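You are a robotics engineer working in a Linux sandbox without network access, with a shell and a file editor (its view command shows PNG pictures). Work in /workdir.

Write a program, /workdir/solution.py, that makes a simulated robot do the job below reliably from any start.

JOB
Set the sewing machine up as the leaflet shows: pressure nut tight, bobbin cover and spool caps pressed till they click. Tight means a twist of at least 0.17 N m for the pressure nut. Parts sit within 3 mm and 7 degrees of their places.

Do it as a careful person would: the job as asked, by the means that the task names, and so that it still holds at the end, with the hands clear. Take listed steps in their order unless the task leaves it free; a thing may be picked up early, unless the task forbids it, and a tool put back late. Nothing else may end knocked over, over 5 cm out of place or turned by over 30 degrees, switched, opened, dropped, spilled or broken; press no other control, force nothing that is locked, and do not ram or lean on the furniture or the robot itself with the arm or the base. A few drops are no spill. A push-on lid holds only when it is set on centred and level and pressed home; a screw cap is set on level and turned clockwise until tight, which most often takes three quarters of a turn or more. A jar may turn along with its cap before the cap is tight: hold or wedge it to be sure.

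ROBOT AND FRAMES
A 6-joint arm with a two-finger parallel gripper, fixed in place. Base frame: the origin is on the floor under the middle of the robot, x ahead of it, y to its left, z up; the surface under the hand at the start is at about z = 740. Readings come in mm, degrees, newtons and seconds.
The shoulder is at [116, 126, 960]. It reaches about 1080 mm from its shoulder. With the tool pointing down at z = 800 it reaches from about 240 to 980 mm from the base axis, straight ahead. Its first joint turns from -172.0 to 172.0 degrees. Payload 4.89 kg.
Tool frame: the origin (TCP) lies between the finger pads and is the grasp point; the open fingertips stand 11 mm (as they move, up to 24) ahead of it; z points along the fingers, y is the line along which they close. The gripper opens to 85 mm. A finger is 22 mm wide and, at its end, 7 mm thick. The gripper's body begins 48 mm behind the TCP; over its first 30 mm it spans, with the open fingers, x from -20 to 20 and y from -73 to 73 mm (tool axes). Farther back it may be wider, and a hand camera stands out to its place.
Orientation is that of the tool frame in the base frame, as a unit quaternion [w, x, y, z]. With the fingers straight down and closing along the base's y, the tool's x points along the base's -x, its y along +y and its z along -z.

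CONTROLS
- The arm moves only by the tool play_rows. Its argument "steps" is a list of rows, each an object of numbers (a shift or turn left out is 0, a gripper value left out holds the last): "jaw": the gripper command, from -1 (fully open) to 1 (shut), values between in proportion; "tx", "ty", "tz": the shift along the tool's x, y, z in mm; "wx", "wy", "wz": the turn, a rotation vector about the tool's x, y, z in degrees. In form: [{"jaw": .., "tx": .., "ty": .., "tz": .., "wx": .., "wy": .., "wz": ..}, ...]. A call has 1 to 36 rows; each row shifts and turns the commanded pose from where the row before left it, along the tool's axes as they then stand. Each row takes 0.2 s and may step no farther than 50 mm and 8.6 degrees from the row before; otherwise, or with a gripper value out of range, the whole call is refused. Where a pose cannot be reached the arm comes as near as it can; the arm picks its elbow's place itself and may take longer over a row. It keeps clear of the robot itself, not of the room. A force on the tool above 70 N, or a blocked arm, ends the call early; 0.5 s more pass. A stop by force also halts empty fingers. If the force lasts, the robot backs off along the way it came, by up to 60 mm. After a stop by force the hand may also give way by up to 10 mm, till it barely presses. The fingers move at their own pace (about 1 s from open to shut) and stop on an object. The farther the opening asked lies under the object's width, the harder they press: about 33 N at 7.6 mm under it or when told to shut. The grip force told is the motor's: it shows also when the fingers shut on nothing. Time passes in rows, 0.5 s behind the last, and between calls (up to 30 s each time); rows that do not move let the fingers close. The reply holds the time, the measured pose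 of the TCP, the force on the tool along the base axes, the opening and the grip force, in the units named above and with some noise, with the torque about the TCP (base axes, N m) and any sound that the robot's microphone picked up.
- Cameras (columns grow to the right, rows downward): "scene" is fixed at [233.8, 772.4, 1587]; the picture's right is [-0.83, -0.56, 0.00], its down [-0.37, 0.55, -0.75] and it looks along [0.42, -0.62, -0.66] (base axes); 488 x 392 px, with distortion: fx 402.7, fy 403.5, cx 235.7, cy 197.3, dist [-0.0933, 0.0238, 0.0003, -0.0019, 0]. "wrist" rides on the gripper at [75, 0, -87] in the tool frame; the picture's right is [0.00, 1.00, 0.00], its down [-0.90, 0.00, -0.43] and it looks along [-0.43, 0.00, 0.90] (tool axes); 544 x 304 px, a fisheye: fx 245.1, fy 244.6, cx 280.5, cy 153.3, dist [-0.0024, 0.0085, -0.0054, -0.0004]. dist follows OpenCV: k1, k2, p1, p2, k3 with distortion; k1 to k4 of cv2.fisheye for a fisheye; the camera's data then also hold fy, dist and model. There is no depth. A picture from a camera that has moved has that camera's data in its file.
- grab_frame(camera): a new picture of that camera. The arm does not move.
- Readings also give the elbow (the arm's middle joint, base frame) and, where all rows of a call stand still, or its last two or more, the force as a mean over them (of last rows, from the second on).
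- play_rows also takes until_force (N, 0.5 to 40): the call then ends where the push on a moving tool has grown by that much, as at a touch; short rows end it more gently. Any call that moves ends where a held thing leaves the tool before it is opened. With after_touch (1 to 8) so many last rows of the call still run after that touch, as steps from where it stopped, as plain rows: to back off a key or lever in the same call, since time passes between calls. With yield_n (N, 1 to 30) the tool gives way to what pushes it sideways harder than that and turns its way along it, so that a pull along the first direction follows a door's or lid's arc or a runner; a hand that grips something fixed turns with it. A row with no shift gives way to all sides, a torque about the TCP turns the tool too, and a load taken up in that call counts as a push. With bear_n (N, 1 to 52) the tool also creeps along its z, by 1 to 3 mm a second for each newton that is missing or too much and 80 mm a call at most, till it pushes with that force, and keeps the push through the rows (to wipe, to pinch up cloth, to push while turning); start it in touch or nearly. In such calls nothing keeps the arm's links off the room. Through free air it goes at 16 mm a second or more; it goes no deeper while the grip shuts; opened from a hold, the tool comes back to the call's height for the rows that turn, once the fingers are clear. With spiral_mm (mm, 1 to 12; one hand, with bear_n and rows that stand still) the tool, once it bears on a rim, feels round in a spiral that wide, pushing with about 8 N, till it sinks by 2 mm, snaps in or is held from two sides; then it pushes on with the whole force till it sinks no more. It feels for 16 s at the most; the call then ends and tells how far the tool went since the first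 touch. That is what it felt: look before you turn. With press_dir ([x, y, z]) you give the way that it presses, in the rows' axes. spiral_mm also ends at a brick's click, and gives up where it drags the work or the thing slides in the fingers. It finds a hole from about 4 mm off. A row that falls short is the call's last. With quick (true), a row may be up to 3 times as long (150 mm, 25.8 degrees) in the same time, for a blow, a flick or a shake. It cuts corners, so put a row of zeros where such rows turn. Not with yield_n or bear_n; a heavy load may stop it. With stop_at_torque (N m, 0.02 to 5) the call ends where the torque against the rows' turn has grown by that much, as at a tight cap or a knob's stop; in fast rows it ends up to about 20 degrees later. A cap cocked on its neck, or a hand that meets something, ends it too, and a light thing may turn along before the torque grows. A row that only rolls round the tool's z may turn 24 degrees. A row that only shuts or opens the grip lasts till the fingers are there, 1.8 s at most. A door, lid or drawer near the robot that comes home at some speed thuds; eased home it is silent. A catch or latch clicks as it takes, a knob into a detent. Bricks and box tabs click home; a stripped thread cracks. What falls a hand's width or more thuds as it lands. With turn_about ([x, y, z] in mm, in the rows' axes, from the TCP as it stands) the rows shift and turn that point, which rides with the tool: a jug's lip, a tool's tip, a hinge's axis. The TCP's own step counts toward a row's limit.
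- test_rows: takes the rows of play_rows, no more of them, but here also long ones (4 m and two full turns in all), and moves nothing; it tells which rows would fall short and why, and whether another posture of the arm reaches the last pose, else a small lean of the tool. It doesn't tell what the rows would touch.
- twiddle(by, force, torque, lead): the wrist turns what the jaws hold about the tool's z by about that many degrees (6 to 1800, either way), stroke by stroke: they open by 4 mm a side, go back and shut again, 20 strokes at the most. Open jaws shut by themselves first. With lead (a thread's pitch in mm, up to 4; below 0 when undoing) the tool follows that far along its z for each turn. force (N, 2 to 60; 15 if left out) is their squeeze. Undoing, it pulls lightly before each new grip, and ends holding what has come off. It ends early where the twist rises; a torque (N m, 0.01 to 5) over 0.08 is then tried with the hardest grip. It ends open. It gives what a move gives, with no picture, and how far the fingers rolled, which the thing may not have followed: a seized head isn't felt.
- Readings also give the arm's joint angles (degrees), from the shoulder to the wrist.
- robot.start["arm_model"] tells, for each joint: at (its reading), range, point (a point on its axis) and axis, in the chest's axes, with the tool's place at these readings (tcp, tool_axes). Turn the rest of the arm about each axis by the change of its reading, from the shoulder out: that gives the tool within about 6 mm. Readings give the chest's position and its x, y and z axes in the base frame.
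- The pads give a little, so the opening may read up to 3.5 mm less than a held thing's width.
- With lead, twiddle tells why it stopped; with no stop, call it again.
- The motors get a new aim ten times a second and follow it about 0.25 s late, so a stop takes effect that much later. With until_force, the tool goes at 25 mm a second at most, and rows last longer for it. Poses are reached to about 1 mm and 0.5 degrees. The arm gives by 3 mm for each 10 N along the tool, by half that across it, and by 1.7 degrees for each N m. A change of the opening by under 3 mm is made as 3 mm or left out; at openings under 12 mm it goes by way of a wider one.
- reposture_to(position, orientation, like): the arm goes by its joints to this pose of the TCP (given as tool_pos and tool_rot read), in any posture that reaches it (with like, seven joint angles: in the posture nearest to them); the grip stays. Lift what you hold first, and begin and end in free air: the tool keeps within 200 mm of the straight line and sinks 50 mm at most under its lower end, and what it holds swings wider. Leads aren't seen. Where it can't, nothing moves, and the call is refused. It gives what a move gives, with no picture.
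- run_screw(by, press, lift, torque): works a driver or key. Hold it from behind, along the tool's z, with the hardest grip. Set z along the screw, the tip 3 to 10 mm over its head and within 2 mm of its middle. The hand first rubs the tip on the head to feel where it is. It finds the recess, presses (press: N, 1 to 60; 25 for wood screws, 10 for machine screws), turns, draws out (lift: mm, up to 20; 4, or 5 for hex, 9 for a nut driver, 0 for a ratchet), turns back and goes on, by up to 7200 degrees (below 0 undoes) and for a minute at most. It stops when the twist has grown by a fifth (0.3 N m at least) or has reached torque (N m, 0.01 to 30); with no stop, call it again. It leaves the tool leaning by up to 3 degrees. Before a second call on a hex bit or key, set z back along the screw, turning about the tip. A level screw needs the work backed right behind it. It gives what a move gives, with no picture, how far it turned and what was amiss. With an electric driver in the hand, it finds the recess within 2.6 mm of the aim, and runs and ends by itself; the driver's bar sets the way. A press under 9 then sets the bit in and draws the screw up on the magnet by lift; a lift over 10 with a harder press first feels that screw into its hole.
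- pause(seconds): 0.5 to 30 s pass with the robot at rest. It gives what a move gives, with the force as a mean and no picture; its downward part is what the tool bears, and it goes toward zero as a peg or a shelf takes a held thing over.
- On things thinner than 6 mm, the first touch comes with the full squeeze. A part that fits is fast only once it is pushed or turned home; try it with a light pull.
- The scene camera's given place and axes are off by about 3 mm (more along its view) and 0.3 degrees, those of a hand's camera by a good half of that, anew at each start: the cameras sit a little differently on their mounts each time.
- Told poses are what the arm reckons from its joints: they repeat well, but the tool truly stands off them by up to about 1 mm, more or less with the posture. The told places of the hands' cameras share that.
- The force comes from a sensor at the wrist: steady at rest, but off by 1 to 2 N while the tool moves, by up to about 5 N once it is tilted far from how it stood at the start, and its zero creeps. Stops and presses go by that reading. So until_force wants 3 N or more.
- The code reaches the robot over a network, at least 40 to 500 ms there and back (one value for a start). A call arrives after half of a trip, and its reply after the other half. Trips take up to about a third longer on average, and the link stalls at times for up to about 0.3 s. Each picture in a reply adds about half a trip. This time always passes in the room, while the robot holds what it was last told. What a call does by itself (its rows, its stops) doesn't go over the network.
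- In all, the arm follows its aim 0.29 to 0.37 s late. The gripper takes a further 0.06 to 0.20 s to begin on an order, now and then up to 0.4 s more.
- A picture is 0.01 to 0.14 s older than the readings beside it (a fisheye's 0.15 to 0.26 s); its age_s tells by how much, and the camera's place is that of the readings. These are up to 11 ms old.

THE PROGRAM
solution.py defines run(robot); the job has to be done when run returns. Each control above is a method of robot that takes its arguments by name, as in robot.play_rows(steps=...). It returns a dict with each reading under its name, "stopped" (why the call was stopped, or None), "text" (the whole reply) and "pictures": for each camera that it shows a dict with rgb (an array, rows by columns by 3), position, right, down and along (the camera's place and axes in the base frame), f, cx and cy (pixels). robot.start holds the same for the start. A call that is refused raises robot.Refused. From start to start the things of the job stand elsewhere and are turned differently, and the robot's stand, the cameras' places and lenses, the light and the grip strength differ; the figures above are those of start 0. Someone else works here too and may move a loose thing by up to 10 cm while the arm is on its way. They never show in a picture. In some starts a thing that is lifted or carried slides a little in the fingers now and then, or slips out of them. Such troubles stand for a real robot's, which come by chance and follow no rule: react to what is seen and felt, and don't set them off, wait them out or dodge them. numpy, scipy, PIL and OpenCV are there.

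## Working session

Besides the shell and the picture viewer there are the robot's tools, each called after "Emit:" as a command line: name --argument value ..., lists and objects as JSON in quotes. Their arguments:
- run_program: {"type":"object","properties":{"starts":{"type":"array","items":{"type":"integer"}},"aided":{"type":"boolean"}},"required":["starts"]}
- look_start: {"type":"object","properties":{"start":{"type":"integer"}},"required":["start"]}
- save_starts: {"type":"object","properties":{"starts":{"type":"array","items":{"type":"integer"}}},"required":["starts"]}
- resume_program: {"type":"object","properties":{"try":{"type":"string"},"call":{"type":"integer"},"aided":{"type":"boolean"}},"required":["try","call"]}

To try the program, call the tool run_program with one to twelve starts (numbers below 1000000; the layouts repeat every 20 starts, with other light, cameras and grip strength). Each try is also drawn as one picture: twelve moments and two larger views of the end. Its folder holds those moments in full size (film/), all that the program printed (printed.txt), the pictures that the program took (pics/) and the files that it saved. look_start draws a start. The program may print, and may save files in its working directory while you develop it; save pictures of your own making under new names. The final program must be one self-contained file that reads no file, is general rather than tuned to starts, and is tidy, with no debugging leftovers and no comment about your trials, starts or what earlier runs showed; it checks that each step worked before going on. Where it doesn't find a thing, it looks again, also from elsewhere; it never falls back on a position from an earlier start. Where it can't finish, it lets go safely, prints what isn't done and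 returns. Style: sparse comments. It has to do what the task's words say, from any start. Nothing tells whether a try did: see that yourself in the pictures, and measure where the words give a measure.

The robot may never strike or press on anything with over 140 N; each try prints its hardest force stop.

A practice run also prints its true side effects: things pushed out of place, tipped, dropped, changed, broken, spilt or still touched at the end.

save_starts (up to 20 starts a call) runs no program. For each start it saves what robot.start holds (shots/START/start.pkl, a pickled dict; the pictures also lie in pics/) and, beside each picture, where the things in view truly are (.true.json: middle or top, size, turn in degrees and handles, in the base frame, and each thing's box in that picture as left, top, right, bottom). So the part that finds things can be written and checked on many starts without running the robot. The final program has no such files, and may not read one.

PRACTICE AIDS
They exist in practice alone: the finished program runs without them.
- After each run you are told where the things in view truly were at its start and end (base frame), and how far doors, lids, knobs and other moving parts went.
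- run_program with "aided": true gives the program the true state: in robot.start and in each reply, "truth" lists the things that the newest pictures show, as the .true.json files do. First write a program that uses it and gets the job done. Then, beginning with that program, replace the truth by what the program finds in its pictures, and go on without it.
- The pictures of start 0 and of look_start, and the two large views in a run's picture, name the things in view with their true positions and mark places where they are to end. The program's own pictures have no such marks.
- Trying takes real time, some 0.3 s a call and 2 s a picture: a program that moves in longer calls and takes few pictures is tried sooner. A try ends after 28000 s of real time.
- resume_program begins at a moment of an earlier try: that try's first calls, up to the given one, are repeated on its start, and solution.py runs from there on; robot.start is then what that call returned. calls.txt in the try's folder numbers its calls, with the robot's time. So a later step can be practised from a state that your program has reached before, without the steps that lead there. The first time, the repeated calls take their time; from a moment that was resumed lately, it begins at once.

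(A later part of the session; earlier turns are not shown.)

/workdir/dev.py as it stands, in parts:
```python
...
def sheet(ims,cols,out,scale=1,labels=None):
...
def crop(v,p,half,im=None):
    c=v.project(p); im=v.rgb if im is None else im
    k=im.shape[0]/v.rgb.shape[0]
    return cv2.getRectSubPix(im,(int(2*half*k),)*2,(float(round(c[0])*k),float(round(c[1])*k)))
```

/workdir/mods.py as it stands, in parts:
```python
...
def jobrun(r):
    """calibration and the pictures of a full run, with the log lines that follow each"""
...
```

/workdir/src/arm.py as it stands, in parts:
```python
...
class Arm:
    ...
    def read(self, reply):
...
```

```bash
cd /workdir && python3 sm.py 014 | cut -c1-900
```

```text
== 014_start41
[117] prnu s0.86 s0.85 h0.71 z-0.5 low240.23 r720 <136:nut [(-162.0, 993.0)]> r720 <139:nut [(-163.0, 991.0)]> r720 <142:nut [(-165.0, 989.0)]> {tight} r38 <145:nut [(140.0, 989.0)]> {tight} r0 <148:nut [(136.0, 989.0)]> in0.69/+1.0
[153] embo s0.69 s0.71 h0.41 z-0.8 T {k and bears again, or is held from two sides} {the tool went since the first touch: [-0.6, 0.7, -0.5]} <171:spiral True 216.31> low216.21 T pre-0.09
   pic 70 cpu 54
== 014_start43
[71] fubo s0.79 s0.74 {pped in row 18: the held thing left the tool} {heard: thud} <84:SETBACK stopped in row 18: the held thing left the tool; the commanded> s0.78 s0.78 h0.71 z+0.3 low31.99 in0.69/+0.0
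[108] boco s0.82 s0.80 h0.30 z-1.9*(0.39) T SNAP low32.22 in0.82/+0.0
[154] prnu s0.83 s0.82 h0.69 z-0.5 low239.92 r720 <173:nut [(-90.0, 993.0)]> r720 <176:nut [(-89.0, 991.0)]> r720 <179:nut [(-90.0, 989.0)]> {tight} r161 <182:nut [(102.0, 989.0)]> {tight} r0 <185:nut [(102.0, 989.0)]> in0.69/+1.5
[190] embo s0.85 s0.73 h0.23 z+1.8*(0.33) low217.86 T pre-0.59
[217] sppi s0.39 s0.39 h0.28 z+0.5 low204.67 T pre-0.53 <244:SETBACK the arm fell short> s0.46 s0.43 h0.23 z+1.2 T {the tool went since the first touch: [-2.1, 0.1, -0.3]} <262:spiral False 239.37> h0.18 z+1.8 T {the tool went since the first touch: [1.0, 1.9, -0.3]} <270:spiral False 239.46> h0.16 z+2.0 T {the tool went since the first touch: [-0.4, -2.1, -2.1]} <278:spiral False 237.16> <279:SETBACK there is no free spot on the mat>
   pic 54 cpu 53
== 014_start44
[75] boco s0.81 s0.78 h0.47 z-1.4*(0.56) T SNAP low33.13 in0.78/+0.0
[118] prnu s0.86 s0.84 h0.52 z+1.7*(0.61) T low239.79 r720 <137:nut [(-39.0, 993.0)]> r720 <140:nut [(-42.0, 991.0)]> {tight} r710 <143:nut [(-43.0, 989.0)]> {tight} r0 <146:nut [(-48.0, 989.0)]> in0.76/+1.0
[232] spfe s1.00 s0.98 h0.65 z-1.9*(0.70) low224.77 in0.87/+1.0
[253] spfe s1.01 s0.99 h0.73 z-1.6*(0.75) low224.73 in0.88/+0.5
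   pic 69 cpu 58
== 014_start49
[89] boco s0.80/8° s0.81/8° STAGE T s0.81 s0.77 h0.53 z-1.4*(0.56) T SNAP low32.69 in0.83/+0.0
[147] prnu s0.85 s0.86 STAGE T s0.86 s0.85 h0.70 z+0.5 low239.49 r720 <181:nut [(-169.0, 993.0)]> r720 <184:nut [(-167.0, 991.0)]> r720 <187:nut [(-166.0, 989.0)]> {tight} r101 <190:nut [(76.0, 989.0)]> {tight} r0 <193:nut [(76.0, 989.0)]> in0.72/+0.0
[388] spca s0.80 s0.79 h0.50 z+0.1 low268.29 T SNAP pre-0.47 <419:SETBACK the arm fell short> <440:not there 0.3> s0.39/111° <443:not there 0.25 0.24> s0.34/33° <446:not there 0.16 0.16> s0.33/128° <449:not there 0.12 0.12> s0.43/114° <452:not there 0.25 0.21> s0.37 <455:not there 0.37 0.37> s0.37 <458:not there 0.09 -1> s0.34/28° <458:SETBACK the spool cap didn't stay in one place> <462:not there 0.15> <471:not there 0.22 0.22> <480:not there 0.22 0.2> s0.40/117° <483:not there 0.22 0.21> s0.40 <486:not there 0.15 0.15> s0.37/118° <489:not there 0.04 0.04> s0.38/111° <492:not there 0.22 0.22> s0.37/118° <495:not there 0.26 0.22> s0.33 <498:not there 0.09 0.09 -1> s0.37/115° <498:SETBACK the spool cap didn't stay in one place> <502:not there 0.23 0.14 0.14> <514:not there 0.33 0.33> <552:not there 0.18> <573:SETBACK the spool cap wasn't found>
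   pic 125 cpu 123
== 014_start50
[53] fubo s0.81 s0.80 <63:SETBACK the full bobbin isn't in the fingers> <68:not there -1> s0.75 s0.75 h0.47 z+1.3*(0.64) low33.06 in0.75/+0.5
[134] prnu s0.81 s0.81 h0.60 z-1.5*(0.68) low239.28 r720 <153:nut [(45.0, 993.0)]> r720 <156:nut [(45.0, 991.0)]> r720 <159:nut [(45.0, 989.0)]> {tight} r177 <162:nut [(-133.0, 989.0)]> {tight} r0 <165:nut [(-140.0, 989.0)]> in0.70/+1.0
[314] pisp s0.68 s0.70 h0.62 z-0.5 T {the tool went since the first touch: [2.3, 1.5, 0.0]} <332:spiral False 279.49> h0.62 z-0.7 low225.79 in0.70/+0.5
[343] spca s0.83 s0.79 h0.23 z+1.8*(0.24) SNAP low268.86 in0.75/+1.5
   pic 75 cpu 60
== 014_start51
[33] boca <36:not there -1> s0.85 s0.83 h0.36 z+0.4 low31.75 in0.65/+0.0
[116] prnu s0.87 s0.84 h0.65 z-1.0*(0.67) low240.23 r720 <135:nut [(29.0, 993.0)]> r720 <138:nut [(30.0, 991.0)]> r720 <141:nut [(31.0, 989.0)]> {tight} r171 <144:nut [(-152.0, 989.0)]> {tight} r0 <147:nut [(-152.0, 989.0)]> in0.76/+1.0
   pic 70 cpu 54
== 014_start53
[110] prsp s0.28/90° s0.29/90° <137:not there -1> s0.30/90° s0.26/90° <147:not there 0.15 0.08 0.07> s0.24/90° <150:not there 0.04 -1> s0.41 <154:not there 0.12 -0.06> s0.50 s0.38 h0.34 z+0.1 low213.12 in0.34/+2.5
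[172] prnu s0.87 s0.86 STAGE T s0.84 s0.83 h0.54 z+1.5*(0.56) low240.43 r720 <206:nut [(-76.0, 993.0)]> r720 <209:nut [(-75.0, 991.0)]> r720 <212:nut [(-74.0, 989.0)]> {tight} r8 <215:nut [(-87.0, 989.0)]> {tight} r7 <218:nut [(-87.0, 989.0)]> in0.75/+2.0
   pic 87 cpu 77
== 014_start55
[53] fubo s0.82 s0.77 h0.61 z+0.9*(0.66) low32.53 in0.72/+0.5
[116] prnu s0.86 s0.85 h0.59 z-1.5*(0.69) low239.52 r720 <135:nut [(-54.0, 993.0)]> r720 <138:nut [(-51.0, 991.0)]> r720 <141:nut [(-48.0, 989.0)]> {tight} r161 <144:nut [(135.0, 989.0)]> {tight} r0 <147:nut [(135.0, 989.0)]> in0.74/+1.0
[275] tesp s0.70/90° s0.55/90° h0.40 z+1.4*(0.42) h0.39 z+1.3*(0.44) h0.39 z+1.4*(0.43) low226.21 in0.76/+4.0 in0.69/+3.0 T pre0.02
   pic 76 cpu 57
```

```bash
cd /workdir; for a in "43 238 245" "49 412 420" "50 327 338" "43 80 86" "41 168 173" "50 58 64"; do set -- $a; echo == $1; sed -n "/^   \.$2 /,/^   \.$3 /p" runs/014_start$1/log.txt | head -16 | cut -c1-190; done; grep -h 'held 0' runs/014*/log.txt | sed -E 's/.*held 0 ([a-z ]+) \[.*TRUE off \[(.*)\] tilt (.*)/\1|\2 \3/' | python3 -c "
import sys,numpy as np
G={}
for l in sys.stdin:
    if '|' in l:
        n,v=l.split('|'); G.setdefault(n,[]).append([float(x) for x in v.split()])
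np.set_printoptions(precision=2,suppress=True)
for n,v in G.items(): v=np.array(v); print(n,len(v),v.mean(0)[:3],v.std(0)[:3],abs(v).max(0))
"
```

```text
== 43
== 49
   .412 t1020 [385.6, 591.0, 1072.5] F [-0.3, 0.9, -1.1] w 0.0 25.0  
   .413 t1021 [385.6, 591.0, 1072.5] F [-0.2, 0.8, -1.1] w 0.0 25.2  
   .414 t1024 [385.8, 590.9, 1059.2] F [-0.2, 0.7, 0.3] w 0.0 20.7 stopped in row 13: touch 
   .415 t1028 [386.7, 592.0, 1056.9] F [-0.6, 0.0, 38.8] w 0.0 21.3  {'heard': 'snap'}
   .416 t1029 [386.6, 591.3, 1057.5] F [-0.7, 0.5, 9.8] w 0.0 20.5  
  > pressed -0.47
   .417 t1031 [386.7, 591.7, 1090.2] F [-0.7, 0.6, -1.5] w 0.0 25.1  
   .419 t1033 [385.9, 591.5, 1083.6] F [-1.0, 0.6, -0.6] w 84.7 0.0  
  > SETBACK the arm fell short
   .420 t1034 [385.8, 591.5, 1083.6] F [-0.9, 0.8, -0.8] w 84.7 0.0  
== 50
   .327 t822 [450.3, -385.5, 1093.9] F [-0.7, -0.1, -1.3] w 29.2 25.1  
   pic 65 cpu 56
  > held 0 pink spool [ 450.3 -385.9 1071.8] tilt 0.1 score 0.62 TRUE off [-0.3  0.9  0.2] tilt 0
  > held z pink spool [ 450.3 -385.9 1071.3] tilt 0.1 score 0.54 [ 0.    0.05 -0.49] 0.27 TRUE off [-0.3  0.9  0.7] tilt 0
  > machine [-0.33 -0.21] [ 0.04 -0.4  -0.16]
   .329 t824 [449.4, -385.5, 1080.5] F [-0.1, 0.3, -0.2] w 29.2 25.3  
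   .330 t828 [449.8, -386.0, 1073.0] F [0.7, 0.3, -0.3] w 29.2 25.5 stopped in row 12: touch 
   .331 t845 [452.2, -384.4, 1072.6] F [-0.4, 0.1, 5.9] w 29.2 25.0  {'the tool went since the first touch': [2.3, 1.5, 0.0]}
   .332 t846 [452.0, -384.5, 1072.8] F [0.1, 0.0, 2.2] w 29.2 24.4  
  > spiral False 279.49
   .333 t848 [451.7, -384.0, 1093.3] F [0.4, 0.1, -1.8] w 29.2 25.1  
   .335 t850 [450.0, -385.3, 1093.2] F [0.5, 0.2, -1.4] w 29.2 25.1  
   pic 66 cpu 56
  > held 0 pink spool [ 449.9 -385.6 1071. ] tilt 0.4 score 0.62 TRUE off [ 0.1  0.6 -0. ] tilt 1
  > held z pink spool [ 449.9 -385.7 1070.3] tilt 0.4 score 0.54 [ 0.   -0.19 -0.7 ] 0.28 TRUE off [0.1 0.7 0.7] tilt 1
  > machine [-0.34 -0.14] [ 0.07 -0.36 -0.2 ]
== 43
   .80 t157 [825.2, -301.2, 780.0] F [-1.0, -0.7, 0.3] w 34.8 0.1  
   .81 t158 [825.2, -301.3, 780.0] F [-0.9, -0.8, 0.5] w 20.5 24.1  
   .82 t160 [825.8, -301.0, 804.9] F [-1.4, -0.8, 0.2] w 20.5 24.6  
   .84 t165 [616.0, -439.1, 885.0] F [-0.2, 0.1, -1.2] w 15.5 0.0 stopped in row 18: the held thing left the tool {'heard': 'thud'}
  > SETBACK stopped in row 18: the held thing left the tool; the commanded pose is now the measured one
   .85 t166 [616.1, -439.1, 884.9] F [-0.2, 0.2, -1.3] w 15.5 0.1  
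   .86 t168 [616.1, -439.1, 884.9] F [-0.2, 0.0, -1.4] w 28.5 0.1  
== 41
   .168 t511 [590.4, -211.0, 1012.7] F [0.3, -0.7, 0.4] w 20.3 19.2  
   .169 t515 [591.4, -210.9, 1002.9] F [1.0, -1.2, 0.0] w 20.3 19.6 stopped in row 13: touch 
   .170 t523 [590.6, -210.3, 990.8] F [0.0, -0.9, 1.3] w 19.9 18.5 stopped in row 3: it sank and bears again, or is held from two sides {'the tool went since the first touch': [-0.6, 0.7, -0
   .171 t524 [590.5, -210.3, 990.9] F [0.0, -0.6, 0.5] w 19.9 18.2  
  > spiral True 216.31
   .172 t526 [590.5, -210.3, 990.8] F [-1.5, 0.9, 13.7] w 19.9 17.6  
   .173 t528 [590.5, -210.4, 990.8] F [0.3, -0.4, 0.9] w 19.9 18.0  
== 50
bobbin case 8 [-0.05  0.08 -0.17] [0.51 0.5  0.63] [0.9 0.8 1.4 1. ]
full bobbin 8 [-0.25  0.17 -0.01] [0.44 0.57 0.62] [0.8 1.  1.1 2. ]
bobbin cover 8 [ 0.13 -0.27 -0.14] [0.36 0.6  1.  ] [0.9 1.7 1.8 1. ]
presser spring 8 [-0.5   0.06 -0.25] [0.94 0.37 0.51] [1.8 0.6 1.  0. ]
pressure nut 8 [-0.16  0.07 -0.23] [0.92 0.43 0.81] [1.6 0.7 1.8 0. ]
empty bobbin 8 [-0.26  0.03 -0.11] [0.81 0.37 0.82] [1.3 0.6 1.7 1. ]
spool pin 18 [-0.11 -0.04  0.18] [0.72 0.28 0.63] [1.4 0.8 1.4 8. ]
spool felt 14 [-0.47  0.11  0.06] [0.83 0.54 0.48] [1.8 1.1 1.  1. ]
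teal spool 9 [0.1  0.01 0.16] [0.75 0.36 0.52] [1.5 0.6 1.  6. ]
pink spool 8 [ 0.09  0.3  -0.16] [0.36 0.42 0.78] [0.6 0.9 1.5 1. ]
spool cap 14 [-0.14 -0.01  0.12] [0.5  0.36 0.54] [1.  0.7 1.  1. ]
```

```bash
cd /workdir && cat > t_h.py <<'E'
import re,glob,sys
def nums(s): return [float(x) for x in re.findall(r'-?\d+\.?\d*',s)]
for r in sorted(sum((glob.glob(f'runs/{a}*') for a in sys.argv[1:]),[])):
    L=open(r+'/log.txt').read().splitlines()
    for i,l in enumerate(L):
        if 'held z' in l and 'TRUE' in l:
            p=L[i-1]; t=nums(p.split('TRUE off')[1]); z=nums(l.split('score')[1])
            if max(abs(t[0]),abs(t[2]))>1.1 or abs(z[3])>1.2: print(r[-2:],L[i-2].split()[1],p.split('held 0')[1].split('[')[0],'true',t,'fit z',z[3],'gain %.2f'%(z[0]+.08-nums(p.split('score')[1])[0]))
E
python3 t_h.py 014; grep -h calibrated runs/014*/log.txt | cut -c1-62
```

```text
41 23  bobbin cover  true [0.2, 0.4, 1.4, 1.0] fit z 0.57 gain 0.07
41 27  presser spring  true [1.4, -0.2, 0.3, 0.0] fit z 1.92 gain 0.01
41 49  spool felt  true [1.3, 0.3, 0.4, 1.0] fit z -1.48 gain 0.00
41 57  teal spool  true [1.5, 0.3, 0.8, 0.0] fit z 0.2 gain 0.00
41 61  pink spool  true [0.6, 0.5, 1.5, 0.0] fit z 0.43 gain 0.01
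41 69  spool cap  true [-0.0, 0.1, 0.5, 0.0] fit z 1.53 gain 0.04
43 29  bobbin cover  true [0.9, 0.0, -1.8, 1.0] fit z -1.88 gain 0.17
43 46  empty bobbin  true [1.1, 0.0, 1.1, 0.0] fit z 1.75 gain 0.18
43 52  spool pin  true [0.1, -0.4, 0.5, 1.0] fit z 1.24 gain 0.06
43 53  spool pin  true [-1.2, 0.1, 0.7, 8.0] fit z 1.81 gain 0.02
43 54  spool pin  true [-0.4, 0.0, -0.1, 8.0] fit z 1.98 gain -0.16
44 23  bobbin cover  true [-0.2, -0.1, -0.3, 0.0] fit z -1.4 gain 0.17
44 27  presser spring  true [-0.8, 0.5, -0.1, 0.0] fit z -2.59 gain 0.08
44 31  pressure nut  true [1.1, 0.7, 0.7, 0.0] fit z 1.73 gain 0.17
44 48  spool felt  true [-0.3, 0.7, -0.0, 1.0] fit z -1.91 gain 0.13
44 52  spool felt  true [-0.9, 0.7, 0.7, 0.0] fit z -1.65 gain 0.10
44 68  spool cap  true [-0.1, 0.5, 0.6, 1.0] fit z 1.81 gain 0.07
49 17  bobbin case  true [0.1, -0.6, -1.4, 0.0] fit z -0.72 gain 0.03
49 27  bobbin cover  true [0.4, -0.6, -1.5, 0.0] fit z -1.45 gain 0.11
49 31  presser spring  true [-1.2, -0.0, -0.7, 0.0] fit z -0.73 gain 0.04
49 46  empty bobbin  true [-1.3, 0.2, -0.5, 0.0] fit z -0.64 gain -0.02
49 55  spool felt  true [-1.8, 0.3, 0.6, 1.0] fit z -1.18 gain 0.04
50 23  full bobbin  true [0.6, 0.5, 0.7, 2.0] fit z 1.3 gain 0.25
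50 35  pressure nut  true [-1.6, 0.6, 0.6, 0.0] fit z -1.48 gain 0.16
50 50  spool pin  true [-0.1, 0.2, 1.4, 0.0] fit z 0.05 gain 0.00
50 70  spool cap  true [0.2, 0.1, 0.0, 0.0] fit z 1.8 gain 0.09
50 74  spool cap  true [-0.8, 0.3, 0.6, 0.0] fit z 1.24 gain 0.01
51 43  spool pin  true [0.3, -0.1, 0.3, 0.0] fit z 1.39 gain -0.25
51 46  spool pin  true [1.2, -0.2, -0.4, 0.0] fit z 1.71 gain -0.32
51 65  spool cap  true [0.5, -0.2, 0.5, 0.0] fit z 1.45 gain -0.02
53 47  pressure nut  true [0.4, 0.3, -0.4, 0.0] fit z 1.49 gain 0.10
53 56  empty bobbin  true [-0.2, 0.2, -0.6, 1.0] fit z -1.85 gain 0.03
53 59  spool pin  true [-0.8, 0.2, -0.1, 0.0] fit z 1.25 gain 0.08
53 65  spool felt  true [-1.4, 0.2, -0.1, 0.0] fit z -1.37 gain 0.01
53 73  teal spool  true [0.8, 0.3, 1.0, 0.0] fit z 1.98 gain 0.07
53 82  spool cap  true [-0.4, -0.4, 0.3, 0.0] fit z 1.61 gain 0.01
53 86  spool cap  true [-0.1, 0.0, -0.2, 0.0] fit z 1.83 gain 0.01
55 27  presser spring  true [-1.8, -0.6, -1.0, 0.0] fit z 1.12 gain -0.05
55 31  pressure nut  true [-1.5, -0.1, -1.8, 0.0] fit z -1.52 gain 0.18
55 40  empty bobbin  true [-1.1, -0.5, -1.7, 0.0] fit z -0.5 gain 0.01
55 43  spool pin  true [-1.4, -0.3, -0.8, 0.0] fit z 1.07 gain 0.03
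55 46  spool pin  true [-0.6, -0.1, -1.2, 0.0] fit z -0.47 gain 0.00
55 49  spool felt  true [-1.4, -1.1, -1.0, 0.0] fit z -1.89 gain 0.06
55 57  teal spool  true [-0.1, -0.5, -0.8, 1.0] fit z 1.43 gain 0.10
55 58  teal spool  true [-0.4, -0.4, -0.3, 6.0] fit z 1.34 gain 0.13
55 59  teal spool  true [0.2, 0.0, -0.2, 1.0] fit z 1.44 gain 0.12
55 64  pink spool  true [-0.4, -0.3, -1.1, 0.0] fit z 1.23 gain -0.01
55 68  spool cap  true [-0.9, -0.2, -1.0, 0.0] fit z 1.43 gain 0.04
  > calibrated [-1.97 -0.72  2.99 -0.28 -0.02  0.12] [582.1  -
  > calibrated [-0.33 -0.32  2.36 -0.24  0.01  0.  ] [ 489.94 
  > calibrated [ 1.82  0.56  0.52 -0.13  0.23  0.06] [ 560.3  
  > calibrated [ 0.66  1.49  0.75 -0.11  0.1   0.06] [334.92 6
  > calibrated [ 0.78  0.24  0.2  -0.28 -0.19 -0.17] [ 490.47 
  > calibrated [ 0.07 -0.02 -1.87  0.01  0.    0.09] [ 454.65 
  > calibrated [ 0.8   0.06 -1.2   0.07  0.18  0.03] [633.44 3
  > calibrated [ 0.94 -0.58  0.7  -0.03 -0.08  0.09] [735.09 -
```

```bash
cd /workdir && export OMP_NUM_THREADS=1 OPENBLAS_NUM_THREADS=1 && grep -h 'stock presser' runs/01[34]*/log.txt | cut -c10-140; grep 'seen presser' runs/014_start53/log.txt | cut -c10-150; cat > t_s.py <<'E'
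from mods import *
import re
def nums(s): return [float(x) for x in re.findall(r'-?\d+\.?\d*',s)]
ims=[];lab=[]
for r in sorted(glob.glob('runs/014*')):
    b,m,L,view,_=jobrun(r)
    for n,ls in L.items():
        for l in ls[1:]:
            if re.match('(seen|seated|held 0) presser',l) and (r[-2:] in('53','41','50','55')):
                v=view(n); c=crop(v,nums(l)[:3],26); ims.append((255*(c/255.)**.8).astype(np.uint8)); lab.append(f"{r[-2:]} {n} {l[:4]} {nums(l.split('score')[1])[0]}")
sheet(ims,7,'v/a.png',4,lab)
E
python3 t_s.py
```

```text
 presser spring [ 436.7 -362.3  760.1] tilt 0.0 score 0.32 TRUE off [-2.7  0.3 -0.1] tilt 0
 presser spring [844.9 -67.3 760. ] tilt 0.0 score 0.33 TRUE off [-0.9 -0.7 -0. ] tilt 0
 presser spring [504.8 147.4 759.4] tilt 0.0 score 0.39 TRUE off [0.2 1.6 0.6] tilt 0
 presser spring [468.3  21.4 759.3] tilt 0.0 score 0.42 TRUE off [ 0.7 -0.4  0.7] tilt 0
 presser spring [ 796.7 -432.1  759.5] tilt 0.0 score 0.35 TRUE off [ 1.3 -0.9  0.5] tilt 0
 presser spring [ 761.4 -156.6  759.4] tilt 0.0 score 0.39 TRUE off [0.6 1.6 0.6] tilt 0
 presser spring [125.4 797.  760. ] tilt 0.0 score 0.38 TRUE off [-1.4 -1.  -0. ] tilt 0
 presser spring [ 841.9 -132.4  759.4] tilt 0.0 score 0.35 TRUE off [2.1 0.4 0.6] tilt 0
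 presser spring [ 629.6 -340.4  759.8] tilt 0.0 score 0.33 TRUE off [1.4 1.4 0.2] tilt 0
 presser spring [608.8 -22.8 760.5] tilt 0.0 score 0.35 TRUE off [-2.8 -2.2 -0.5] tilt 0
presser spring [388.7 341.4 745.8] tilt 90.1 score 0.28
presser spring [388.9 340.8 745.8] tilt 90.1 score 0.29
presser spring [716.6 352.9 794.3] tilt 90.0 score 0.30 TRUE off [ 45.4 -42.9 -34.3] tilt 0
presser spring [709.8 194.1 794.3] tilt 90.0 score 0.26 TRUE off [ 52.2 115.9 -34.3] tilt 0
presser spring [629.4 213.  794.3] tilt 90.0 score 0.24 TRUE off [132.6  97.  -34.3] tilt 0
presser spring [669.8 201.6 798.5] tilt 0.0 score 0.41
presser spring [762.1 308.4 760. ] tilt 0.0 score 0.50 TRUE off [-0.1  1.6 -0. ] tilt 0
presser spring [762.8 310.3 760. ] tilt 0.0 score 0.38 TRUE off [-0.8 -0.3  0. ] tilt 0
```

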